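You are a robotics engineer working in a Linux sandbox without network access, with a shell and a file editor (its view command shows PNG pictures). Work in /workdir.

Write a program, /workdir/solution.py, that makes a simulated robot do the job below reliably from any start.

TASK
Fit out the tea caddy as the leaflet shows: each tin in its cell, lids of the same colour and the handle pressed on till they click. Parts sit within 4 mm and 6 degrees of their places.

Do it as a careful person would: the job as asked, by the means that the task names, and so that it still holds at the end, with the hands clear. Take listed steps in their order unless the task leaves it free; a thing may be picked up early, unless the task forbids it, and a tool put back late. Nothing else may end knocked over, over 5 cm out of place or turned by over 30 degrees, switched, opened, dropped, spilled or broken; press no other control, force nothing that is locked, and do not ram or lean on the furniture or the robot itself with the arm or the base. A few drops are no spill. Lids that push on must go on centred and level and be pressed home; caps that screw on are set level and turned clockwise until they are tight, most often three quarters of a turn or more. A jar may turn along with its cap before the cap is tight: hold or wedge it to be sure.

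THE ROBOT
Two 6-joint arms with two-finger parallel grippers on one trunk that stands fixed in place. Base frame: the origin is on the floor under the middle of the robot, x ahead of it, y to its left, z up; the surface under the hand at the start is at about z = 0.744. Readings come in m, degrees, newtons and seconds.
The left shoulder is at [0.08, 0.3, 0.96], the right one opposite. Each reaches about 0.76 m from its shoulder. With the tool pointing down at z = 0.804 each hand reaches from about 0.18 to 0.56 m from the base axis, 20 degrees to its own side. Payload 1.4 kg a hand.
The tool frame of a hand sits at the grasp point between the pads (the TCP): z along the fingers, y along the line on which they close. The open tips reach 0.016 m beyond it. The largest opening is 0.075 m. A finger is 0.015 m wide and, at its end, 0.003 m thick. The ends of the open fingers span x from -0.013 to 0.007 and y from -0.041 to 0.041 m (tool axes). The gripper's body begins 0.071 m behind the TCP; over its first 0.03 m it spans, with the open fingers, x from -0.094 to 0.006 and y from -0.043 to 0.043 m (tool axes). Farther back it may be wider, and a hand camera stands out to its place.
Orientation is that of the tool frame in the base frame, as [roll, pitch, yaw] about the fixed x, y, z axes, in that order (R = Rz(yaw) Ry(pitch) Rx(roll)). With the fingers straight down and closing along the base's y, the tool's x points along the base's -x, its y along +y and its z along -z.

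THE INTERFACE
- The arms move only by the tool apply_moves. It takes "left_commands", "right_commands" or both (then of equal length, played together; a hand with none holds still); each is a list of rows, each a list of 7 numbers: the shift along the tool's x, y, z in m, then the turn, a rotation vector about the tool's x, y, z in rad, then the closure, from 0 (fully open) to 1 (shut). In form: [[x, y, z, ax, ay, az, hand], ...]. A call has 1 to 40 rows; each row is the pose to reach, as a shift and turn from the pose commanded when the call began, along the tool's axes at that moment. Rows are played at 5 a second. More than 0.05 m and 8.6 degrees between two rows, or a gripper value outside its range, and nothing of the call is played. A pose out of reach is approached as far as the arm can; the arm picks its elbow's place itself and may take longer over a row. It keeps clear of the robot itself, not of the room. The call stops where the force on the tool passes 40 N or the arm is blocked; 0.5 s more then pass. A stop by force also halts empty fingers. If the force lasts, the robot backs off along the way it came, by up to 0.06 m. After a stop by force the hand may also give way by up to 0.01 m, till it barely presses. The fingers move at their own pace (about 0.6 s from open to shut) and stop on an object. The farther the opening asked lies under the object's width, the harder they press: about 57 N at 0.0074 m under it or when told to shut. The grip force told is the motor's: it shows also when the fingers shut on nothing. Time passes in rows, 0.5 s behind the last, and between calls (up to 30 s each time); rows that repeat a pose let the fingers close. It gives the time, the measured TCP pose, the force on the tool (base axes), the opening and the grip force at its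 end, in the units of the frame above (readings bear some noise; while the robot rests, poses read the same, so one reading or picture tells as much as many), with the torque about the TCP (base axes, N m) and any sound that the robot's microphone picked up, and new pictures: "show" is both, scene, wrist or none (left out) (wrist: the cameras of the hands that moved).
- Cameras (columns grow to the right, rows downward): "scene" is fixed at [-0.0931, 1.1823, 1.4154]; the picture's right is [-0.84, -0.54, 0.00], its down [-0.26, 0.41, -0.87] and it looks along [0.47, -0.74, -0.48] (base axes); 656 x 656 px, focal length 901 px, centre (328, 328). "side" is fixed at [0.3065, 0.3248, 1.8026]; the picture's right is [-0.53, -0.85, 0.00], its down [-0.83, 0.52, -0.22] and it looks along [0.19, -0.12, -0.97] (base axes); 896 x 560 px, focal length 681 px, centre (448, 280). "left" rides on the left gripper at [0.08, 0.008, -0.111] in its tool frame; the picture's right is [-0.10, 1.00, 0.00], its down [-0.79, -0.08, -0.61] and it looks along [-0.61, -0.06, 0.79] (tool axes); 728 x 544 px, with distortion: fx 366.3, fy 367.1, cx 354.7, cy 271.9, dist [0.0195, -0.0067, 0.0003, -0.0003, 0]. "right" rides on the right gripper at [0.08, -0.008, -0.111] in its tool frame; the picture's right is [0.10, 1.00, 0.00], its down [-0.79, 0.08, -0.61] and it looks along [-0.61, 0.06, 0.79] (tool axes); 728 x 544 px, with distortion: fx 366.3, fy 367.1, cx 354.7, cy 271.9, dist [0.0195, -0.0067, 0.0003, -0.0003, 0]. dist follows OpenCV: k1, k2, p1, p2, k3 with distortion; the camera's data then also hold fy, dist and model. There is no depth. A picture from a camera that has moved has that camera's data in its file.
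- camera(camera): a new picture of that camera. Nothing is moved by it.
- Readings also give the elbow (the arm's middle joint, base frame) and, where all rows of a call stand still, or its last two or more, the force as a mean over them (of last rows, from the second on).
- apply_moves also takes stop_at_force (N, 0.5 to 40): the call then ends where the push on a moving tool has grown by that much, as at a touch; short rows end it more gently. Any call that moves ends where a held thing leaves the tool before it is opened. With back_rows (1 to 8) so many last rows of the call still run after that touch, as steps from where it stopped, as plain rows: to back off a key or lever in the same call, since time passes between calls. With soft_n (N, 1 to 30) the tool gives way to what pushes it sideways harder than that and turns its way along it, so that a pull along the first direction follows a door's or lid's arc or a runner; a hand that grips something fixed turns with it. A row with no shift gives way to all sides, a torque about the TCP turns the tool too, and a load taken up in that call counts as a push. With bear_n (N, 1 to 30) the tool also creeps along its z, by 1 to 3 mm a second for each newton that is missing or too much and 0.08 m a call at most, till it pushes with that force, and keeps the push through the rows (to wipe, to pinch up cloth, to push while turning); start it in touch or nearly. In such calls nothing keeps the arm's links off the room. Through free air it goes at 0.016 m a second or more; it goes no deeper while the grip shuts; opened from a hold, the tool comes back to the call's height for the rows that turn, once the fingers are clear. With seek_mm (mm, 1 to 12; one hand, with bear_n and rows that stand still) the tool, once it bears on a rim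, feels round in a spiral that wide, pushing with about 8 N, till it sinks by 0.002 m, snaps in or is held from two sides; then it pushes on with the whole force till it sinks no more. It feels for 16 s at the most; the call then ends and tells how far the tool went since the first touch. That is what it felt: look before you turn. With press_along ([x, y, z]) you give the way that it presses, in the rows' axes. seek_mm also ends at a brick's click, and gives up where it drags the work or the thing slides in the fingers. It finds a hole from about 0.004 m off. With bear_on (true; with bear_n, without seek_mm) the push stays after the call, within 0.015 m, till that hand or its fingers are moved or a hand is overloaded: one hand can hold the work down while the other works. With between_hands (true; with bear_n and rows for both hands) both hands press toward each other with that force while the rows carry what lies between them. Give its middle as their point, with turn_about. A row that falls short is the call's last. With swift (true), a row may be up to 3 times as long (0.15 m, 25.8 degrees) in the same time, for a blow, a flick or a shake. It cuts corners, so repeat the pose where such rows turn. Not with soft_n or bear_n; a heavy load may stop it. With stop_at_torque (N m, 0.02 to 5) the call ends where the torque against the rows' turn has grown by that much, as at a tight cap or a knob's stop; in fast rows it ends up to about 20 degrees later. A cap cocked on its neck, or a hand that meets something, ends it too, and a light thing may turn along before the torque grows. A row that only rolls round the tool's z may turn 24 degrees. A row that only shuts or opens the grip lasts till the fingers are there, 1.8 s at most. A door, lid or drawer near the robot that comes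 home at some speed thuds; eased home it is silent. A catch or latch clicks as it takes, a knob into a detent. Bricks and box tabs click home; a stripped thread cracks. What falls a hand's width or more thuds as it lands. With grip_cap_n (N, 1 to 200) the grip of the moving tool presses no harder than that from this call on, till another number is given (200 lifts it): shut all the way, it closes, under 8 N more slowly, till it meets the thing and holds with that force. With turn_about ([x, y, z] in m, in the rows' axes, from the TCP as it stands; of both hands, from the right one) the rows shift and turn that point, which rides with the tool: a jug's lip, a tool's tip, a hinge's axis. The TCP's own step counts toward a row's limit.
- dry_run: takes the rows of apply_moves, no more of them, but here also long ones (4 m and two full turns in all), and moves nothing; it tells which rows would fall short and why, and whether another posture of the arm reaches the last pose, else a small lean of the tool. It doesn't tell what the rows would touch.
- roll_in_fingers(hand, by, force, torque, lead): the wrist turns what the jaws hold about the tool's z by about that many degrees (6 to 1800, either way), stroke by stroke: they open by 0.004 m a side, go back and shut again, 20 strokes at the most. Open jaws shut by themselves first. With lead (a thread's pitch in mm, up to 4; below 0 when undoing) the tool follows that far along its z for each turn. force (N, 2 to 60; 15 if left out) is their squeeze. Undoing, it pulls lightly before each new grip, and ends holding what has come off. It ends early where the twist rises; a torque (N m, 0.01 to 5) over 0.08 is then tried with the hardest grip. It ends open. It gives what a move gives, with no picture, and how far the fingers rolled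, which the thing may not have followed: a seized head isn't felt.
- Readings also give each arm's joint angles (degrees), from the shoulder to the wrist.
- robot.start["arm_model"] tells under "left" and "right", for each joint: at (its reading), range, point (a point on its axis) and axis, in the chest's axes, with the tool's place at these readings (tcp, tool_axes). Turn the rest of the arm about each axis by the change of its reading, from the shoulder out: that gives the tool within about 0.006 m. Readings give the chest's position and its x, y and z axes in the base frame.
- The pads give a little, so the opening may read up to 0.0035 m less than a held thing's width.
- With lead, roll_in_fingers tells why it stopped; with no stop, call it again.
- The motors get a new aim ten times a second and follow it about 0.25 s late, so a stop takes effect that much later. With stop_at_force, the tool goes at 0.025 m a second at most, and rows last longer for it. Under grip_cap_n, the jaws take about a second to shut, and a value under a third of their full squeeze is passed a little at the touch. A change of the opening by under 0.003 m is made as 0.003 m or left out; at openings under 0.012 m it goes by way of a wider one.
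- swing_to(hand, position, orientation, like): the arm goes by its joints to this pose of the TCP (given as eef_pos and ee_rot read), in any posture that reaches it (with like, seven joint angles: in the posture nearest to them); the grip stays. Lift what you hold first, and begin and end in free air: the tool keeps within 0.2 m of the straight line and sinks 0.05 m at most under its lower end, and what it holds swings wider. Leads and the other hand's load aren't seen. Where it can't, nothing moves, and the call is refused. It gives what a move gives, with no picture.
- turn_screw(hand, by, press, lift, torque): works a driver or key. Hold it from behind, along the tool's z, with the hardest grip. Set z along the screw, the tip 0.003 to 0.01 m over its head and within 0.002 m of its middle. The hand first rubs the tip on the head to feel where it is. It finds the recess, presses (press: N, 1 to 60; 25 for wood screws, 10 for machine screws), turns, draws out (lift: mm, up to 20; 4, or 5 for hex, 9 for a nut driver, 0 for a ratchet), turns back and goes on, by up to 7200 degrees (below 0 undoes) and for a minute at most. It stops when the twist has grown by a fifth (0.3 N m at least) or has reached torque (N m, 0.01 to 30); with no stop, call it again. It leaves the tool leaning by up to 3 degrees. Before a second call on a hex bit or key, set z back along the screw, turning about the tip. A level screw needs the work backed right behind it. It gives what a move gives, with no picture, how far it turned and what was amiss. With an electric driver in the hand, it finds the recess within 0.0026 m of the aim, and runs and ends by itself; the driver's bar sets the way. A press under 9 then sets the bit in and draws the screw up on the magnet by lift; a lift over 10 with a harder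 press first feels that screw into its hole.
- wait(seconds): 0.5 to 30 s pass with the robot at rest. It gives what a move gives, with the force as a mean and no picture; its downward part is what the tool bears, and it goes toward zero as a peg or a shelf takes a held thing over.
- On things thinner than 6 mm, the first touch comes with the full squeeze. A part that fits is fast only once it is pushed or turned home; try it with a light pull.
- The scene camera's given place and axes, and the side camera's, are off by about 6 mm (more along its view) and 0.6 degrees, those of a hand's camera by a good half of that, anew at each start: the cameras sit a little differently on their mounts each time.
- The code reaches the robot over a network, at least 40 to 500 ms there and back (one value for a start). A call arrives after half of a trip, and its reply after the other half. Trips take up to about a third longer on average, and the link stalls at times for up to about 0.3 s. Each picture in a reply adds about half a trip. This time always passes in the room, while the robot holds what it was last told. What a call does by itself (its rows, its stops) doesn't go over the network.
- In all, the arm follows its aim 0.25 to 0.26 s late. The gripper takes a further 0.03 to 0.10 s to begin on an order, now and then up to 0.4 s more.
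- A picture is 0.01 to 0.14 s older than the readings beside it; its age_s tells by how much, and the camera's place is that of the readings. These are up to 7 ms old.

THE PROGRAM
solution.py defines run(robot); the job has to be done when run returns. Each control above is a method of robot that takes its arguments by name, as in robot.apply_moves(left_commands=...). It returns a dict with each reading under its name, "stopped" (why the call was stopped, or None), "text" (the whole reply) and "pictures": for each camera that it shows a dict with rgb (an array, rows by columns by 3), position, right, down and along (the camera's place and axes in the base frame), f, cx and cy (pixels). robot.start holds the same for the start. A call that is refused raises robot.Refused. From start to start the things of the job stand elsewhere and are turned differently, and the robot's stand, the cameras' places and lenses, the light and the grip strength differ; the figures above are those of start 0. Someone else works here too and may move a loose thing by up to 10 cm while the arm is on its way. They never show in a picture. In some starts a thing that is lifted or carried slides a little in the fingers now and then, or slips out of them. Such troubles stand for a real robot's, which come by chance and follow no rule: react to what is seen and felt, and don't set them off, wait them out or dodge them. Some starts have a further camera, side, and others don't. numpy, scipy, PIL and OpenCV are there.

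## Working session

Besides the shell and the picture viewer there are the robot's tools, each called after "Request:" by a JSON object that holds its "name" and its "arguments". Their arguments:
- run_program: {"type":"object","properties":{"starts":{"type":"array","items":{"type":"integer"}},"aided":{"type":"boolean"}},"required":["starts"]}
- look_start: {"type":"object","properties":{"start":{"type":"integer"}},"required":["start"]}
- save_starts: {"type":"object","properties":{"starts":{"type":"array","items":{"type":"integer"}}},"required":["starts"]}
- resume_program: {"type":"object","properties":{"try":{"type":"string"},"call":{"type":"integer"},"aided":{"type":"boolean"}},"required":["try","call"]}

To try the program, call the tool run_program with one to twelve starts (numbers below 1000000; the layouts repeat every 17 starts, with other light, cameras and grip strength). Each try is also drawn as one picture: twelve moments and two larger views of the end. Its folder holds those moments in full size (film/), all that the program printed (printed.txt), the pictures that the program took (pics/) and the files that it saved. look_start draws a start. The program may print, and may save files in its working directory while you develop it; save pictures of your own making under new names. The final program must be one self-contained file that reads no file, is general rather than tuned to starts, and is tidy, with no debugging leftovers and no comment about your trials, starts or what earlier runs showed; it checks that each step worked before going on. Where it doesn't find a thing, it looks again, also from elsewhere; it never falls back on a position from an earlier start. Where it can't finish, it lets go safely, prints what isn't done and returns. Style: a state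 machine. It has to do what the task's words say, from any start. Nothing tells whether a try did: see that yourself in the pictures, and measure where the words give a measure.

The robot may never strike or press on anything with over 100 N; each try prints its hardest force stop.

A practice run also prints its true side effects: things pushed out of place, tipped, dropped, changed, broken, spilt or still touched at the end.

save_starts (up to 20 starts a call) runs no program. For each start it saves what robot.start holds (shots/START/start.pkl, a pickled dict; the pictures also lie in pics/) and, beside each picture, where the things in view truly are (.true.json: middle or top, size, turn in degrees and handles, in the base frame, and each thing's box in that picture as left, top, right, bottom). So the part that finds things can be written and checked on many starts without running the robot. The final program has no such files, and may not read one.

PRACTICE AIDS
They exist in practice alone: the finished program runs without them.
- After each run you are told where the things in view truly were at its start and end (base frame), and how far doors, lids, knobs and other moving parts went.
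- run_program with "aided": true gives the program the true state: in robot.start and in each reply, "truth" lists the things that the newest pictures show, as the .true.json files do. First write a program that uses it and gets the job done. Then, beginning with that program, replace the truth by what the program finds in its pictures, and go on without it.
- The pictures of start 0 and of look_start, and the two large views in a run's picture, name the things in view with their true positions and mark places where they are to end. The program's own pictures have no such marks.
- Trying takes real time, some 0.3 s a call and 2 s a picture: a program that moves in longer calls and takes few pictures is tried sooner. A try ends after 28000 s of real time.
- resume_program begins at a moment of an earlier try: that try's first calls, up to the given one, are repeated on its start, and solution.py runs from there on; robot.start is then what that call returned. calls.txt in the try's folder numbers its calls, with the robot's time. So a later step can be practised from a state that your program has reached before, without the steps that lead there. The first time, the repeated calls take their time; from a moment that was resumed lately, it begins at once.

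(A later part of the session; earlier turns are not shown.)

```bash
cd /workdir && cat src/j_job.py
```

```text
# ---------------------------------------------------------------- the job

SURVEY = ((0, 0, 220, 40, 0, -5, 0), (32, 42, 260, 50, -15, 8, 8), (-10, 10, 300, 40, 25, 15, -10),
          (-42, -32, 260, 50, 15, 8, -8))
SEARCH_PLACES = ((700, 0), (700, 300), (700, -300), (550, 600), (450, 0), (400, 300), (400, -300), (500, -600))
PECKS = np.array([(0, 0), (0, 0), (0, 1), (0, -1), (1.5, 0), (-1.5, 0), (0, 1.8), (0, -1.8)])
HOVER, ENTERED, STRIDE = 4.5, 3.2, 12.0
NUDGES = ((3, 0.6), (6, 1.6))
PRESSES = (6, 13, 19, 25, 31)
WIGGLE = np.array([(1, 0), (0, 1), (-1, 0), (0, -1)] * 2 + [(0, 0)])
NARROW = 8.0
MOST_TRIES, MOST_SETBACKS, MOST_MOVES = 3, 20, 70


class State(Enum):
    """Each state's value names the method of Job that does its work and returns the next state."""
    SURVEY = "survey"
    CHOOSE = "choose"
    SEARCH = "search"
    REACH = "reach"
    GRIP = "grip"
    SLIDE = "slide"
    LIFT = "lift"
    CARRY = "carry"
    ENTER = "enter"
    LOWER = "lower"
    PRESS = "press"
    RELEASE = "release"
    CHECK = "check"
    RECOVER = "recover"
    FINISH = "finish"
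    DONE = "done"


class Job:
    def __init__(self, robot):
        self.robot, self.arms = robot, Arms(robot)
        self.world, self.ground = self.arms.world, Ground()
        self.lookout, self.planner = Lookout(self.world), Planner(self.world, self.ground)
        self.strategy = Strategy(self.planner)
        self.todo, self.given_up = [name for step in STEPS for name in step], []
        self.lenses, self.watching = {}, []
        self.move = self.origin = self.clear_height = self.rack_home = self.front = None
        self.moves = self.setbacks = self.tries = 0

    def run(self):
        state = State.SURVEY
        while state is not State.DONE:
            try:
                state = getattr(self, state.value)()
            except (Setback, self.robot.Refused) as trouble:
                print(f"{state.name}: {trouble}")
                self.setbacks += 1
                state = State.DONE if state is State.FINISH else State.RECOVER
        left = self.given_up + self.todo
        print("Not done: " + ", ".join(left) if left else "The caddy is fitted out.")

    # ---- looking

    def study(self, pictures, wanted=(), mapping=False):
        seen = set()
        for picture in pictures:
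            seen.update(self.lookout.study(picture, set(wanted) - seen))
            self.lenses[picture.hand] = picture
            if mapping:
                self.ground.study(self.world, picture)
        for picture, hand in product(pictures, HANDS):
            seen.update(self.lookout.confirm(picture, self.world.riders(hand))[0])
        return seen

    def look(self, *hands, show="wrist", **options):
        return self.study(self.arms.pictures(hands, show), **options)

    def aim_camera(self, hand, points, axis, postures=()):
        """Brings an empty hand to where its camera sees the points, clear of these postures of the other arm."""
        view = self.planner.viewpoint(hand, self.lenses[hand], points, axis, [*postures, self.arms.joints(OTHER[hand])])
        if view is not None:
            self.arms.set_opening(hand, NARROW)
            with suppress(Setback):
                self.travel(hand, view)

    def look_at(self, points, wanted, axis=(0, 0, 1)):
        hand = min((hand for hand in HANDS if not self.planner.load(hand)),
                   key=lambda hand: norm(points.mean(0) - SHOULDER[hand]))
        if not self.planner.load(OTHER[hand]):
            self.rest(OTHER[hand])
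        self.aim_camera(hand, points, axis)
        return self.look(hand, OTHER[hand], show="both", wanted=wanted)

    def missing(self):
        needed = ["caddy", *("rack" if name in RACKED else name for name in self.todo)]
        return [name for name in needed if not self.lookout.sightings[name]]

    def find(self, name):
        """Looks for a thing where it was last, and then all over the table."""
        places = [self.world.pose(name)[:2, 3]] * 3 if name in self.world.bodies else []
        for place in (*places, *SEARCH_PLACES):
            points = carry(self.world.pose("table") @ shift(*place), drum((50, 15), (150, 15)))
            if name in self.look_at(points, [name]):
                return
        raise Setback(f"the {name} is nowhere to be seen")

    # ---- moving

    def travel(self, hand, goal):
        if np.abs(goal - self.arms.joints(hand)).max() > 2.5 * DEG:
            opening = max(self.arms.opening(hand), (1 - self.arms.closure[hand]) * WIDE_OPEN)
            self.arms.follow({hand: self.planner.route(hand, goal, opening)}, 0.7 if self.planner.load(hand) else 1)

    def rest(self, hand):
        self.travel(hand, REST[hand])

    def withdraw(self):
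        """Takes the hand straight up from among the things."""
        if self.clear_height:
            height, self.clear_height = self.clear_height - self.world.pose(self.move.hand)[2, 3], None
            self.arms.rise(self.move.hand, height)

    def over_thing(self, height):
        return shift(z=height) @ self.world.pose(self.move.name) @ self.move.grip

    def over_seat(self, height, offset=(0, 0)):
        """The tool's pose that holds the thing so high over its seat."""
        return shift(z=height) @ self.seat_pose() @ shift(*offset) @ inv(self.world.bodies[self.move.name].pose)

    def seat_pose(self):
        return self.world.pose(self.move.seat.parent) @ self.move.seat.pose

    def misfit(self):
        """Where the ends of the thing's foot are, from their places in the seat."""
        shape = SHAPES[self.move.name]
        ends = np.array([(shape.low[0], 0, 0), (shape.high[0], 0, 0)]) * (not shape.rings)
        return carry(inv(self.seat_pose()) @ self.world.pose(self.move.name), ends) - ends

    def holding(self):
        hand = self.move.hand
        return self.arms.opening(hand) > self.move.handling.width / 3 and self.arms.reply[hand + "_grasp_force"] > 4

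    def check_grip(self):
        if not self.holding():
            raise Setback(f"the {self.move.name} has slipped out")

    def allow_slip(self, distance, angle):
        pads = adjoint(inv(self.world.bodies[self.move.name].pose) @ shift(*PAD_POINT))
        slip = spread(distance, 0.08 * distance, distance, 0.15 * distance, angle, 0.12 * distance)
        self.world.loosen(self.move.name, pads @ slip @ pads.T)

    def hangs_lower(self, amount):
        """An early touch tells that the thing hangs lower in the fingers than it seemed."""
        body = self.world.bodies[self.move.name]
        body.pose = body.pose @ shift(z=-min(amount, 4))
        self.allow_slip(2, 2.5)

    def allow_nudge(self, name, amount):
        """Contact may have moved this thing and whatever it stands in."""
        while name != "table":
            body = self.world.bodies[name]
            self.world.loosen(name, level(body.pose, amount ** 2 * spread(1, 1, yaw=0.4)))
            name = body.parent

    def sound(self):
        """After a touch, the heights of the thing's ends over its seat."""
        self.check_grip()
        self.allow_slip(0.3, 2.5)
        self.allow_nudge(self.move.seat.parent, 0.7)
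        self.look(*self.watching)
        return self.misfit()[:, 2]

    def bear(self, force, wiggle):
        foot = self.world.bodies[self.move.name].pose[:3, 3]
        self.arms.push(self.move.hand, foot, *np.c_[wiggle * WIGGLE, np.full(len(WIGGLE), -force)])

    # ---- the states

    def survey(self):
        pictures = self.robot.start["pictures"]
        self.study([Picture(name, pictures[name]) for name in (*FIXED_CAMERAS, *HANDS) if name in pictures], mapping=True)
        for hand in HANDS:
            self.arms.set_opening(hand, NARROW)
        for *bearings, out, height, yaw, tilt, roll in SURVEY:
            self.arms.follow({hand: between(self.arms.joints(hand), stand_by(hand, bearing, out, height, yaw, tilt, roll))
                              for hand, bearing in zip(HANDS, bearings)})
            self.look(*HANDS, mapping=True)
        self.ground.finish(self.world)
        return State.CHOOSE

    def choose(self):
        self.moves += 1
        if self.moves > MOST_MOVES or self.setbacks > MOST_SETBACKS:
            return State.FINISH
        votes = self.lookout.label_votes
        if not self.front and TINS[0] in self.todo[:1] and abs(votes) > 0.8:
            self.front = np.sign(votes)
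            self.strategy.seats = leaflet(self.front)
        if self.missing() or not self.front and TINS[0] in self.todo[:1]:
            return State.SEARCH
        if not self.todo:
            self.move = self.rack_home is not None and self.strategy.restoring("rack", self.rack_home)
            return State.REACH if self.move else State.FINISH
        self.move = self.strategy.next_move(self.todo)
        if self.move:
            return State.REACH
        self.given_up += [name for name in self.todo if self.todo[0] in (name, self.strategy.seats[name].parent)]
        self.todo = [name for name in self.todo if name not in self.given_up]
        return State.FINISH if set(DIVIDERS) & set(self.given_up) else State.CHOOSE

    def search(self):
        if self.missing():
            self.find(self.missing()[0])
        else:
            caddy, votes = self.world.pose("caddy"), self.lookout.label_votes
            for side in SIDES:
                self.look_at(carry(caddy, LABEL * (1, side, 1)), ["caddy"], caddy[:3, 1])
            if abs(self.lookout.label_votes) <= abs(votes):
                raise Setback("the caddy's label can't be seen")
        return State.CHOOSE

    def reach(self):
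        name, hand, handling = self.move.name, self.move.hand, self.move.handling
        planned = self.over_thing(handling.lift)
        self.rest(OTHER[hand])
        self.arms.set_opening(hand, handling.opening)
        self.travel(hand, self.world.joints_for(hand, planned))
        holder = self.world.bodies[name].parent
        signs = {name, holder, *self.world.riders(name)}
        seen = signs & self.look(hand, wanted=signs)
        if not seen:
            self.aim_camera(OTHER[hand], carry(self.world.pose(name), SHAPES[name].spots), (0, 0, 1))
            seen = signs & self.look(OTHER[hand], hand, show="both", wanted=signs)
            self.rest(OTHER[hand])
        if not seen and self.world.match(self.lenses[hand], name).share > 0.3:
            self.lookout.sightings[name if holder == "table" else holder] = 0
            raise Setback(f"the {name} isn't where it was")
        return State.GRIP if alike(planned, self.over_thing(handling.lift), 8, 4) else State.CHOOSE

    def grip(self):
        name, hand, handling = self.move.name, self.move.hand, self.move.handling
        self.clear_height = self.over_thing(handling.lift)[2, 3]
        self.arms.settle(hand, self.over_thing(0.6 * handling.lift), 2)
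        if not handling.width:
            self.arms.go(hand, self.over_thing(-0.4 * handling.press))
            return State.SLIDE
        self.arms.go(hand, self.over_thing(0), 0.2)
        self.arms.settle(hand, self.over_thing(0), 1.5)
        self.arms.work_fingers(hand, handling.squeeze)
        if not self.holding() or self.arms.opening(hand) > handling.width + 3:
            raise Setback(f"the fingers missed the {name}")
        return State.SLIDE if handling.slides else State.LIFT

    def slide(self):
        name, hand, world = self.move.name, self.move.hand, self.world
        if name == "rack" and self.rack_home is None:
            self.rack_home = world.bodies[name].pose
        start = world.pose(name)
        grip, motion = inv(start) @ world.pose(hand), to_vector(inv(start) @ self.seat_pose())
        force = 2 * unit(rotate(start, motion[:3])) - (0, 0, self.move.handling.press)
        try:
            self.arms.push(hand, FINGER_END[0], force * (0, 0, 1))
            for share in (*np.linspace(0, 1, 2 + int(norm(motion[:3]) / 20))[1:], 1):
                tool = start @ to_pose(share * motion) @ grip
                self.arms.go(hand, tool, 0.2, effort=(FINGER_END[0], force))
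                lag = (carry(tool, FINGER_END) - carry(world.pose(hand), FINGER_END))[0]
                force += 0.1 * lag * (1, 1, 0)
                if norm(force[:2]) > 12:
                    raise Setback(f"the {name} doesn't slide")
        finally:
            moved = inv(world.pose("table")) @ world.pose(hand) @ inv(grip)
            world.put(name, "table", shift(*moved[:2, 3]) @ turn("z", heading(moved)), spread(8, 8, yaw=4))
        return State.RELEASE

    def lift(self):
        name, hand, body = self.move.name, self.move.hand, self.world.bodies[self.move.name]
        self.origin, self.tries = Seat(body.parent, body.pose), 0
        if body.parent == "rack":
            self.origin = Seat("rack", upright(body.pose), RACK_TOP - RACK_FLOOR, 0.8)
        held = inv(self.world.pose(hand)) @ self.world.pose(name)
        self.allow_nudge(body.parent, 2)
        self.world.put(name, hand, shift(held[0, 3], 0, held[2, 3]) @ turn("y", np.arctan2(held[0, 2], held[2, 2])), spread())
        self.allow_slip(2, 2.5)
        self.withdraw()
        self.check_grip()
        return State.CARRY

    def carry(self):
        name, hand, seat, lift = self.move.name, self.move.hand, self.move.seat, self.move.handling.lift
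        planned = self.over_seat(lift)
        self.rest(OTHER[hand])
        self.travel(hand, self.world.joints_for(hand, planned))
        self.check_grip()
        self.watching = [hand]
        if name in RACKED:
            foot = grid(np.linspace(-1.05, 1.05, 9) * SHAPES[name].high[0], (-8, 8), (1, 25))
            postures = [self.world.joints_for(hand, self.over_seat(height)) for height in (lift, 0)]
            self.aim_camera(OTHER[hand], carry(self.seat_pose() @ shift(z=seat.depth), foot),
                            self.seat_pose()[:3, 1], postures)
            self.watching = [OTHER[hand], hand]
        seen = self.look(*self.watching, wanted=["caddy"] * (seat.parent != "table"))
        if seat.parent != "table" and not {"caddy", seat.parent} & seen:
            self.find("caddy")
        if alike(planned, self.over_seat(lift), 15, 8):
            return State.ENTER
        move = self.strategy.redirected(self.move, [seat])
        if not move:
            self.tries = MOST_TRIES
            raise Setback(f"the hand can't bring the {name} to its seat")
        self.move = move
        return State.CARRY

    def enter(self):
        hand, seat = self.move.hand, self.move.seat
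        self.arms.clicks, self.clear_height = 0, self.over_seat(self.move.handling.lift)[2, 3]
        if not seat.depth:
            self.arms.settle(hand, self.over_seat(0), seat.play / 2.5, HOVER)
            self.arms.dip(hand, 2 * HOVER)
            return State.RELEASE
        self.arms.settle(hand, self.over_seat(seat.depth + 10), 3)
        drift = np.zeros(2)
        for peck in PECKS:
            for _ in range(4):
                if not self.arms.settle(hand, self.over_seat(seat.depth, (peck + drift) * seat.play), seat.play / 2, HOVER):
                    break
                self.check_grip()
                self.allow_slip(0.3, 0.4)
                self.look(*self.watching)
            self.arms.dip(hand, self.misfit()[:, 2].mean() - seat.depth + 7)
            heights = self.sound()
            for force, sunk in NUDGES:
                if sunk < seat.depth - heights.max() < ENTERED:
                    self.bear(force, 1.5)
                    heights = self.sound()
            if heights.max() < seat.depth - ENTERED or self.arms.clicks:
                return State.LOWER
            if heights.min() < seat.depth - ENTERED:
                drift[0] = drift[0] / 2 + 0.7 * np.sign(heights[0] - heights[1])
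            if heights.min() > seat.depth + 2 * seat.play:
                self.hangs_lower(heights.min() - seat.depth)
            self.arms.rise(hand, seat.depth + HOVER - min(heights.min(), seat.depth))
        raise Setback(f"the {self.move.name} doesn't go in")

    def lower(self):
        hand, seat = self.move.hand, self.move.seat
        height, force, home = self.misfit()[:, 2].max(), 0, 7 if seat.clicks else 2 + 2 * seat.play
        while height > home and not self.arms.clicks:
            if force:
                self.bear(force, 2)
            else:
                self.arms.go(hand, self.over_seat(max(height - STRIDE, -4)), 0.12)
            before, height = height, self.sound().max()
            force = 0 if height < max(before - 3, home) else 2 + 1.5 * force
            if force > 20:
                raise Setback(f"the {self.move.name} is stuck")
        return State.PRESS

    def press(self):
        if not self.move.seat.clicks:
            self.bear(4, 0.7)
            return State.RELEASE
        for force in PRESSES:
            self.bear(force, 0)
            if self.arms.clicks:
                return State.RELEASE
        raise Setback(f"the {self.move.name} doesn't click")

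    def release(self):
        name, hand, seat = self.move.name, self.move.hand, self.move.seat
        self.arms.relax(hand)
        if self.planner.load(hand):
            self.check_grip()
            self.world.put(name, seat.parent, seat.pose, level(seat.pose, spread(*[0.6 * seat.play] * 2) + SEATED))
            self.allow_nudge(seat.parent, 1)
        self.arms.work_fingers(hand, self.move.handling.parting)
        self.withdraw()
        return State.CHECK

    def check(self):
        name, seat = self.move.name, self.move.seat
        if name not in self.look(self.move.hand, OTHER[self.move.hand], wanted=[name]) and seat.parent == "table":
            self.find(name)
        if seat.parent not in ("table", "rack"):
            self.todo.remove(name)
        return State.CHOOSE

    def recover(self):
        if self.setbacks > MOST_SETBACKS + 2 * MOST_TRIES:
            return State.FINISH
        if not self.move:
            return State.CHOOSE
        name, hand, handling = self.move.name, self.move.hand, self.move.handling
        self.strategy.failures.append(self.move)
        if self.planner.load(hand) and self.holding():
            self.withdraw()
            self.tries += 1
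            if self.tries >= MOST_TRIES:
                spots = [spot for spot, _ in self.strategy.spots(name)] if SHAPES[name].rings else [self.origin]
                self.move = self.strategy.redirected(self.move, spots) or self.move
            return State.CARRY
        if self.planner.load(hand):
            self.lookout.sightings[name] = 0
            if name in RACKED:
                self.world.put(name, self.origin.parent, self.origin.pose, SLOT_PLAY)
                return State.FINISH
            self.world.put(name, "table", shift(*self.world.pose(name)[:2, 3]), NUDGE)
        self.arms.work_fingers(hand, max(self.arms.opening(hand), handling.parting))
        self.withdraw()
        return State.CHOOSE

    def finish(self):
        for hand in HANDS:
            self.rest(hand)
        self.look(*HANDS, show="both")
        return State.DONE


def run(robot):
    Job(robot).run()
```

```bash
cd /workdir && cat src/h_strategy.py
```

```text
# ---------------------------------------------------------------- choosing the next move

@dataclass
class Handling:
    """How a kind of thing is taken. The fingers close along the y of each of its sites, unless they only press."""
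    width: float
    opening: float
    parting: float
    tilts: range
    offsets: tuple
    heights: tuple
    spins: int
    lift: float
    sites: tuple = (np.eye(4),)
    rolls: tuple = (0,)
    dodge: tuple = (0, 0)
    squeeze: float = 0.0
    slides: bool = False
    press: float = 0.0

    @cached_property
    def choices(self):
        return grid(range(len(self.sites)), self.tilts, self.offsets, self.heights, self.rolls).T

    @cached_property
    def turns(self):
        return turn("z", np.arange(self.spins) * 2 * np.pi / self.spins)

    @cached_property
    def grips(self):
        """The tool's poses on the thing, by turn and choice."""
        site, tilt, offset, height, roll = self.choices
        tools = slanted(tilt * DEG) @ turn("z", roll * DEG) @ shift(*-PAD_POINT)
        ends = np.vstack([FINGER_END + (0, side * (self.opening / 2 + 3), 0) for side in SIDES])
        tools = shift(offset, 0, height - carry(tools, ends)[..., 2].min(1)) @ tools
        return self.turns[:, None] @ np.array(self.sites)[site.astype(int)] @ tools

    @cached_property
    def takes(self):
        """The grips as they are made: in the rack, the hand shifts and leans away from what stands behind."""
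        return shift(y=-self.dodge[0]) @ turn("x", self.dodge[1] * DEG) @ self.grips

    @cached_property
    def costs(self):
        _, tilt, offset, height, _ = self.choices
        return (tilt / 40) ** 2 + np.abs(offset) / 28 + (height - min(self.heights)) / 15


ACROSS = turn("z", 90 * DEG)
WALLS = tuple(turn("z", k * 90 * DEG) @ shift(y=middle) for k, middle in enumerate((60.7, 95.7) * 2))
HANDLING = {
    DIVIDERS[0]: Handling(5, 24, 13, range(-30, 51, 5), (-60, -48, -12, 0, 12, 48, 60), (22,), 2, 52, dodge=(3.5, 6)),
    **dict.fromkeys(DIVIDERS[1:], Handling(5, 22, 13, range(-30, 51, 5), (-34, -27, -20, 20, 27, 34), (23,), 2, 52,
                                           dodge=(0, 3))),
    **dict.fromkeys(TINS, Handling(50, 72, 55, range(-16, 69, 6), (0,), (46, 52), 36, 54, squeeze=46)),
    **dict.fromkeys(LIDS, Handling(51, 72, 56, range(-16, 55, 5), (0,), (3,), 36, 28)),
    "handle": Handling(18, 40, 36, range(-30, 51, 5), (-30, -15, 0, 15, 30), (GRIP_HEIGHT - 12,), 2, 34, dodge=(-2, 3)),
    "caddy": Handling(19, 40, 26, range(-20, 61, 10), (-30, 0, 30), (24,), 1, 35, WALLS, slides=True),
    "rack": Handling(0, 70, 70, range(-5, 56, 5), (0,), (RACK_TOP + 2,), 1, 35, (shift(y=-62) @ ACROSS,),
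                     slides=True, press=10)}
HOOKING = Handling(0, 70, 70, range(10, 51, 5), (-4, 0, 4), (30,), 1, 35, (shift(y=-66) @ ACROSS,), slides=True)
RIGHTING = replace(HANDLING[TINS[0]], opening=68, tilts=range(-130, 131, 10), heights=(30, 40))
NIPPING = replace(HANDLING[TINS[0]], tilts=range(50, 73, 2), offsets=(-8, -4, 0), heights=(49, 52, 55), lift=24, squeeze=43)
DRAGGING = Handling(0, 14, 14, range(50, 76, 5), (-15, -10, -5, 0), (LID_HEIGHT + 2,), 36, 25, rolls=(-90, 90),
                    slides=True, press=4)


@dataclass
class Seat:
    """A thing's place on its parent: how deep it goes in, with how much play, and whether it clicks."""
    parent: str
    pose: np.ndarray
    depth: float = 0.0
    play: float = 5.0
    clicks: bool = False


@dataclass
class Move:
    """The grip is the tool's pose on the thing as it is taken, the hold its pose over the seat."""
    name: str
    hand: str
    handling: Handling
    grip: np.ndarray
    hold: np.ndarray
    seat: Seat
    cost: float


LID_SEAT, HANDLE_SEAT = 61.5, 23.5
STEPS = (*zip(DIVIDERS), TINS[:3], TINS[3:], LIDS, ("handle",))
PARKING_COST, SLIDING_COST = 3.0, 3.0


def leaflet(front):
    """Each part's seat; front is 1 if the caddy's label faces its -y, else -1."""
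    return {DIVIDERS[0]: Seat("caddy", shift(z=FLOOR), RIM - FLOOR, 0.6),
            **{name: Seat("caddy", shift(side * PITCH / 2, 0, FLOOR) @ ACROSS, RIM - FLOOR, 0.6)
               for name, side in zip(DIVIDERS[1:], SIDES)},
            **{tin: Seat("caddy", shift(*front * cell, FLOOR), RIM - FLOOR, 2.0) for tin, cell in zip(TINS, CELLS.values())},
            **{lid: Seat(tin, shift(z=LID_SEAT), TIN_HEIGHT - LID_SEAT, 1.4, True) for lid, tin in zip(LIDS, TINS)},
            "handle": Seat("caddy", shift(z=HANDLE_SEAT), RIM - HANDLE_SEAT, 0.7, True)}


def stretch(hand, points):
    """A cost for working far from the shoulder or very near it."""
    distance = norm(points[..., :2] - SHOULDER[hand][:2], axis=-1)
    return (np.maximum(distance - 470, 0) / 130) ** 3 + (np.maximum(300 - distance, 0) / 40) ** 2


def outline(name):
    shape = SHAPES[name]
    return Shape.sample(wires(box(*zip(shape.low[:2], shape.high[:2]), 0)))[:, :3]


def feet(name, poses):
    """Points near the table along the middle of a thing in these poses."""
    length, width = SHAPES[name].high[:2]
    return carry(poses, grid(np.linspace(-1, 1, 5) * (length - width), [0], [5]))


def footprint_gap(name, poses, points):
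    """How far the points are, seen from above, from a box-shaped thing in each of these poses."""
    shape, local = SHAPES[name], carry(inv(poses), points)
    return norm(np.maximum(np.maximum(shape.low - local, local - shape.high), 0)[..., :2], axis=-1)


class Strategy:
    """Picks the next move. Where a part is out of reach, it or the rack or the caddy is first brought nearer."""

    def __init__(self, planner):
        self.planner, self.world, self.ground = planner, planner.world, planner.ground
        self.seats, self.todo = leaflet(1), []
        self.goals, self.arranged, self.failures = {}, False, []

    def handling(self, name):
        if name in TINS and lean(self.world.pose(name)) > 45 * DEG:
            return RIGHTING
        if name in RACKED and name in self.loose():
            return replace(HANDLING[name], dodge=(0, 0))
        return HOOKING if name == "rack" and DIVIDERS[-1] in self.world.riders(name) else HANDLING[name]

    def loose(self):
        return [name for name in self.world.riders("table") if name in self.seats]

    def in_caddy(self, name):
        seat = self.seats[name]
        return seat.pose if seat.parent == "caddy" else self.in_caddy(seat.parent) @ seat.pose

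    def next_move(self, todo):
        self.todo = todo
        move = None if self.arranged else self.rearranging()
        self.arranged = not move
        return move or self.fitting() or self.rearranging()

    def fitting(self):
        """The move for a part of the leaflet's next step, far seats first, or one that prepares it."""
        step = [name for name in next(step for step in STEPS if self.todo[0] in step) if name in self.todo]
        step.sort(key=lambda name: -(self.world.pose("caddy") @ self.in_caddy(name))[0, 3])
        for name in step:
            move = self.best_move(name, [(self.seats[name], 0)])
            if move:
                return next(filter(None, map(self.fetching, self.walled_in(move))), move)
        for name in step:
            move = self.unblocking(name, [(self.seats[name], 0)]) or (name in self.loose() and self.fetching(name))
            if move:
                return move
        return None

    def best_move(self, name, seats, handling=None, ignoring=()):
        """The cheapest way to take a thing to one of the seats, each of which comes with a cost."""
        world, handling, moves = self.world, handling or self.handling(name), []
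        start, carried = world.pose(name), (name, *world.riders(name), *ignoring)
        dodged = set(world.riders("rack")) - {name} if name in world.riders("rack") else ()
        for hand in HANDS:
            taking = self.planner.pose_costs(hand, start @ handling.takes, handling.opening, handling.lift, (*dodged, *ignoring))
            for failure in self.failures:
                if (failure.name, failure.hand) == (name, hand):
                    taking += np.abs(handling.takes - failure.grip)[..., :3, :3].max((2, 3)) < 0.3
            usable = np.isfinite(taking).any(0)
            taking, takes, grips = (taking + handling.costs)[:, usable], handling.takes[:, usable], handling.grips[:, usable]
            for seat, extra in seats:
                if taking.min(initial=np.inf) + extra >= min([move.cost for move in moves], default=np.inf):
                    break
                goal = world.pose(seat.parent) @ seat.pose
                giving = self.planner.pose_costs(hand, goal @ grips, handling.parting, handling.lift, carried)
                if handling.slides:
                    halfway = start @ to_pose(to_vector(inv(start) @ goal) / 2) @ grips
                    costs = taking + np.maximum(giving, self.planner.pose_costs(hand, halfway, handling.parting, 0, carried))
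                else:
                    costs = taking + giving.min(0)
                spin, choice = np.unravel_index(costs.argmin(), costs.shape)
                if np.isfinite(costs.min()):
                    turned = seat.pose @ handling.turns[0 if handling.slides else giving[:, choice].argmin()]
                    moves.append(Move(name, hand, handling, takes[spin, choice], grips[spin * handling.slides, choice],
                                      replace(seat, pose=turned), costs.min() + extra))
        return min(moves, key=lambda move: move.cost, default=None)

    def redirected(self, move, seats):
        """The move to the first of the seats that the hand can bring its load to as it holds it."""
        handling, grip = move.handling, inv(self.world.bodies[move.name].pose)
        for seat in seats:
            costs = self.planner.pose_costs(move.hand, self.world.pose(seat.parent) @ seat.pose @ handling.turns @ grip,
                                            handling.parting, handling.lift, (move.name,))
            if np.isfinite(costs.min()):
                return replace(move, seat=replace(seat, pose=seat.pose @ handling.turns[costs.argmin()]))
        return None

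    def unblocking(self, name, seats, handling=None):
        """A move that clears away something which keeps the hand from taking a thing to one of the seats."""
        world = self.world
        others = [other for other in self.loose() if other != name]
        if name in self.loose() and not self.goals:
            others += ["rack", *world.riders("rack"), "caddy"]
        move = self.best_move(name, seats, handling, others)
        if move is None:
            return None
        for other in others[::-1]:
            rest = [each for each in others if each != other]
            easier = self.swept(move, other)[0] > 3 and move or self.best_move(name, seats, handling, rest)
            move, others = (easier, rest) if easier else (move, others)
        for other in others:
            points = self.swept(move, other)[1]
            aside = self.best_move(other, self.spots(other, keep_off=points)) if other in (*TINS, *LIDS, "handle") \
                else self.rearranging(points)
            if aside:
                return aside
        return None

    def swept(self, move, other):
        """How near the arm comes to another thing at both ends of a move, and the points that it passes."""
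        ends = np.array([self.world.pose(move.name) @ move.grip, self.world.pose(move.seat.parent) @ move.seat.pose @ move.hold])
        joints = np.vstack(self.planner.descent(move.hand, ends, move.handling.lift))
        gaps, points = hand_clearance(self.world, move.hand, joints, move.handling.opening, set(SHAPES) - {other})
        return gaps.min(), points[:2].reshape(-1, 3)

    def moving(self, name, seats, handling=None):
        return self.best_move(name, seats, handling) or self.unblocking(name, seats, handling)

    def walled_in(self, move):
        """The far things that no hand could get at any more after this move."""
        trial = self.world.copy()
        trial.put(move.name, move.seat.parent, move.seat.pose, spread())

        def within_reach(world, name):
            movable = {*self.loose(), "rack", *world.riders("rack")} - {name, move.name}
            return any(np.isfinite(Planner(world, self.ground).pose_costs(
                hand, world.pose(name) @ handling.grips, handling.opening, handling.lift, movable)).any()
                for handling, hand in product((HANDLING[name], NIPPING if name in TINS else DRAGGING), HANDS))

        return [name for name in self.loose() if name != move.name
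                and min(stretch(hand, self.world.pose(name)[:3, 3]) for hand in HANDS) > 1
                and not within_reach(trial, name) and within_reach(self.world, name)]

    def fetching(self, name):
        """A move that brings a thing nearer; a toppled tin is stood up, or laid down so that it can be."""
        if self.handling(name) is RIGHTING:
            spots, beds = self.spots(name), []
            for (spot, cost), hand in product(spots, HANDS):
                way = (SHOULDER[hand] - spot.pose[:3, 3])[:2]
                bed = shift(*spot.pose[:3, 3]) @ turn("z", np.arctan2(way[1], way[0])) @ shift(-15) @ TOPPLED
                beds += [(Seat("table", bed), cost)] * bool(norm(way) < 400)
            return self.moving(name, spots) or self.moving(name, beds)
        spots = self.spots(name, nearer=True)
        if name in LIDS:
            return self.moving(name, spots) or self.moving(name, self.spots(name, nearer=True, dragged=True), DRAGGING)
        return self.moving(name, spots) or name in TINS and self.moving(name, spots, NIPPING)

    def spots(self, name, nearer=False, dragged=False, keep_off=()):
        """Free places on the table for a tin, a lid or the handle, the best first."""
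        world, here, table = self.world, self.world.pose(name), self.world.pose("table")
        poses = table @ shift(*self.ground.cells.T) @ turn("z", heading(here))
        poses = poses[self.ground.room(feet(name, poses)).min(1) > SHAPES[name].high[1] + 9]
        places, points = np.vstack([here[:3, 3], poses[:, :3, 3]]), feet(name, poses)
        if dragged:
            points += np.linspace(0, 0.8, 5)[:, None] * (feet(name, here) - points)
        cell = (self.goals.get("caddy", world.pose("caddy")) @ self.in_caddy(name))[:3, 3]
        at_present, *onward = np.min([stretch(hand, places) + stretch(hand, cell) for hand in HANDS], 0)
        gaps = world.clearance(points, [other for other in world.riders("table") if other != name], 80).ravel()
        for thing, goal in self.goals.items():
            gaps = np.minimum(gaps, self.sweep_gap(thing, goal, points.reshape(-1, 3)) - 8)
        if len(keep_off):
            gaps = np.minimum(gaps, KDTree(keep_off[:, :2]).query(points[..., :2])[0].ravel() - 25)
        gaps, ways = gaps.reshape(-1, 5).min(1), norm(places[1:] - places[0], axis=1)
        costs = onward + ways / 300 + 3 * np.exp((38 - gaps) / 8)
        costs[(gaps < 38) | (nearer & (onward > at_present - 0.2)) | (dragged & (ways > 130))] = np.inf
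        spots = []
        while len(spots) < 20 and np.isfinite(costs.min(initial=np.inf)):
            best = poses[costs.argmin()]
            spots.append((Seat("table", inv(table) @ best, play=SHAPES[name].high[1] / 6), costs.min()))
            costs[norm(places[1:] - best[:3, 3], axis=1) < 35] = np.inf
        return spots

    def sweep_gap(self, name, goals, points):
        start = self.world.pose(name)
        motion = to_vector(inv(start) @ goals)
        return np.min([footprint_gap(name, start @ to_pose(share * motion), points) for share in (0.25, 0.5, 0.75, 1)], 0)

    def in_the_way(self, name, goals, other):
        """Whether a slide to each goal would come too near a loose thing."""
        points = feet(other, self.world.pose(other))
        margin = np.minimum(footprint_gap(name, self.world.pose(name), points) - 2, 33)
        return (self.sweep_gap(name, goals, points) < margin).any(-1)

    def rearranging(self, keep_off=np.zeros((0, 3))):
        """The next move towards the best of the arrangements that can be begun."""
        move = None
        for goals in islice(self.arrangements(keep_off), 8):
            self.goals, (name, goal) = goals, next(iter(goals.items()))
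            blockers = [other for other in self.loose() if self.in_the_way(name, goal, other)]
            if blockers:
                move = next(filter(None, (self.moving(other, self.spots(other)) for other in blockers)), None)
            else:
                move = self.moving(name, [(Seat("table", inv(self.world.pose("table")) @ goal), 0)])
            if move:
                break
        self.goals = {}
        return move

    def restoring(self, name, home):
        """The slide that takes a thing back to where it stood, unless it is still near there."""
        way = (self.world.bodies[name].pose - home)[:3, 3]
        seats = [(Seat("table", shift(*short * unit(way)) @ home), short / 10) for short in range(0, 31, 10)]
        return self.best_move(name, seats) if norm(way) > 40 else None

    def reach_costs(self, name, poses, taking=False):
        """For each pose of a thing, the cost of the postures for each hand and grip."""
        handling, costs = self.handling(name), []
        for hand in HANDS:
            tools = poses[:, None, None] @ (handling.takes if taking else handling.grips)
            low, high = (posture_cost(self.world.joints_for(hand, shift(z=z) @ tools)) for z in (0, handling.lift))
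            costs.append(np.maximum(low, high).min(1) + handling.costs / 2)
        return np.hstack(costs)

    def slides(self, name, poses):
        """Of these poses, the present one and those to which a thing can be slid, with their costs."""
        start = self.world.pose(name)
        rims = carry(poses, outline(name))
        costs = SLIDING_COST + norm(rims - carry(start, outline(name)), axis=-1).mean(1) / 100
        costs += 0.3 * (self.ground.room(rims) == 0).sum(1)
        poses, costs = poses[costs < 12], costs[costs < 12]
        costs += (self.reach_costs(name, poses) + self.reach_costs(name, start[None])).min(1)
        return np.vstack([start[None], poses[np.isfinite(costs)]]), np.r_[0, costs[np.isfinite(costs)]]

    def arrangements(self, keep_off):
        """Places for the caddy and the rack that are off the low points and save work in all, the best first."""
        caddy, rack = self.world.pose("caddy"), self.world.pose("rack")
        x, y, yaw = grid(range(-220, 41, 20), range(-160, 161, 20), (-24, -12, 0, 12, 24)).T
        caddies, rack_rim = shift(x, y) @ caddy @ turn("z", yaw * DEG), carry(rack, outline("rack"))
        margin = min(footprint_gap("caddy", caddy, rack_rim).min() - 1, 12)
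        caddies, caddy_costs = self.slides("caddy", caddies[self.sweep_gap("caddy", caddies, rack_rim).min(1) > margin])
        racks, rack_costs = self.slides("rack", rack @ shift(y=-np.arange(20, 300, 10)))
        low = keep_off[keep_off[:, 2] < caddy[2, 3] + RIM + 4]
        caddy_costs[(footprint_gap("caddy", caddies, low) < 10).any(1)] = np.inf
        rack_costs[(footprint_gap("rack", racks, low) < 10).any(1)] = np.inf
        gaps = footprint_gap("caddy", caddies[:, None], carry(racks, outline("rack"))).min(-1)
        costs = np.where(np.minimum.accumulate(gaps, 1) > margin, caddy_costs[:, None] + rack_costs, np.inf)
        for name in self.todo:
            seats = caddies @ self.in_caddy(name)
            if name in self.world.riders("rack"):
                taking = self.reach_costs(name, racks @ self.world.bodies[name].pose, taking=True)
                costs += np.minimum((self.reach_costs(name, seats)[:, None] + taking).min(-1), 40)
            elif name in self.loose():
                giving = np.array([stretch(hand, seats[:, None, :3, 3]) for hand in HANDS])
                taking = np.array([stretch(hand, self.world.pose(name)[None, None, :3, 3]) for hand in HANDS])
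                parked = giving.min(0) + PARKING_COST
                blocked = self.in_the_way("caddy", caddies, name)[:, None] | self.in_the_way("rack", racks, name)
                costs += np.where(blocked, parked, np.minimum((giving + taking).min(0) - taking.min(), parked))
        while costs.min() < costs[0, 0]:
            best = np.unravel_index(costs.argmin(), costs.shape)
            yield {name: poses[k] for name, poses, k in zip(("caddy", "rack"), (caddies, racks), best) if k}
            if best[0]:
                costs[1:][norm(caddies[1:, :3, 3] - caddies[best[0], :3, 3], axis=1) < 30] = np.inf
            else:
                costs[0, best[1]:] = np.inf
```

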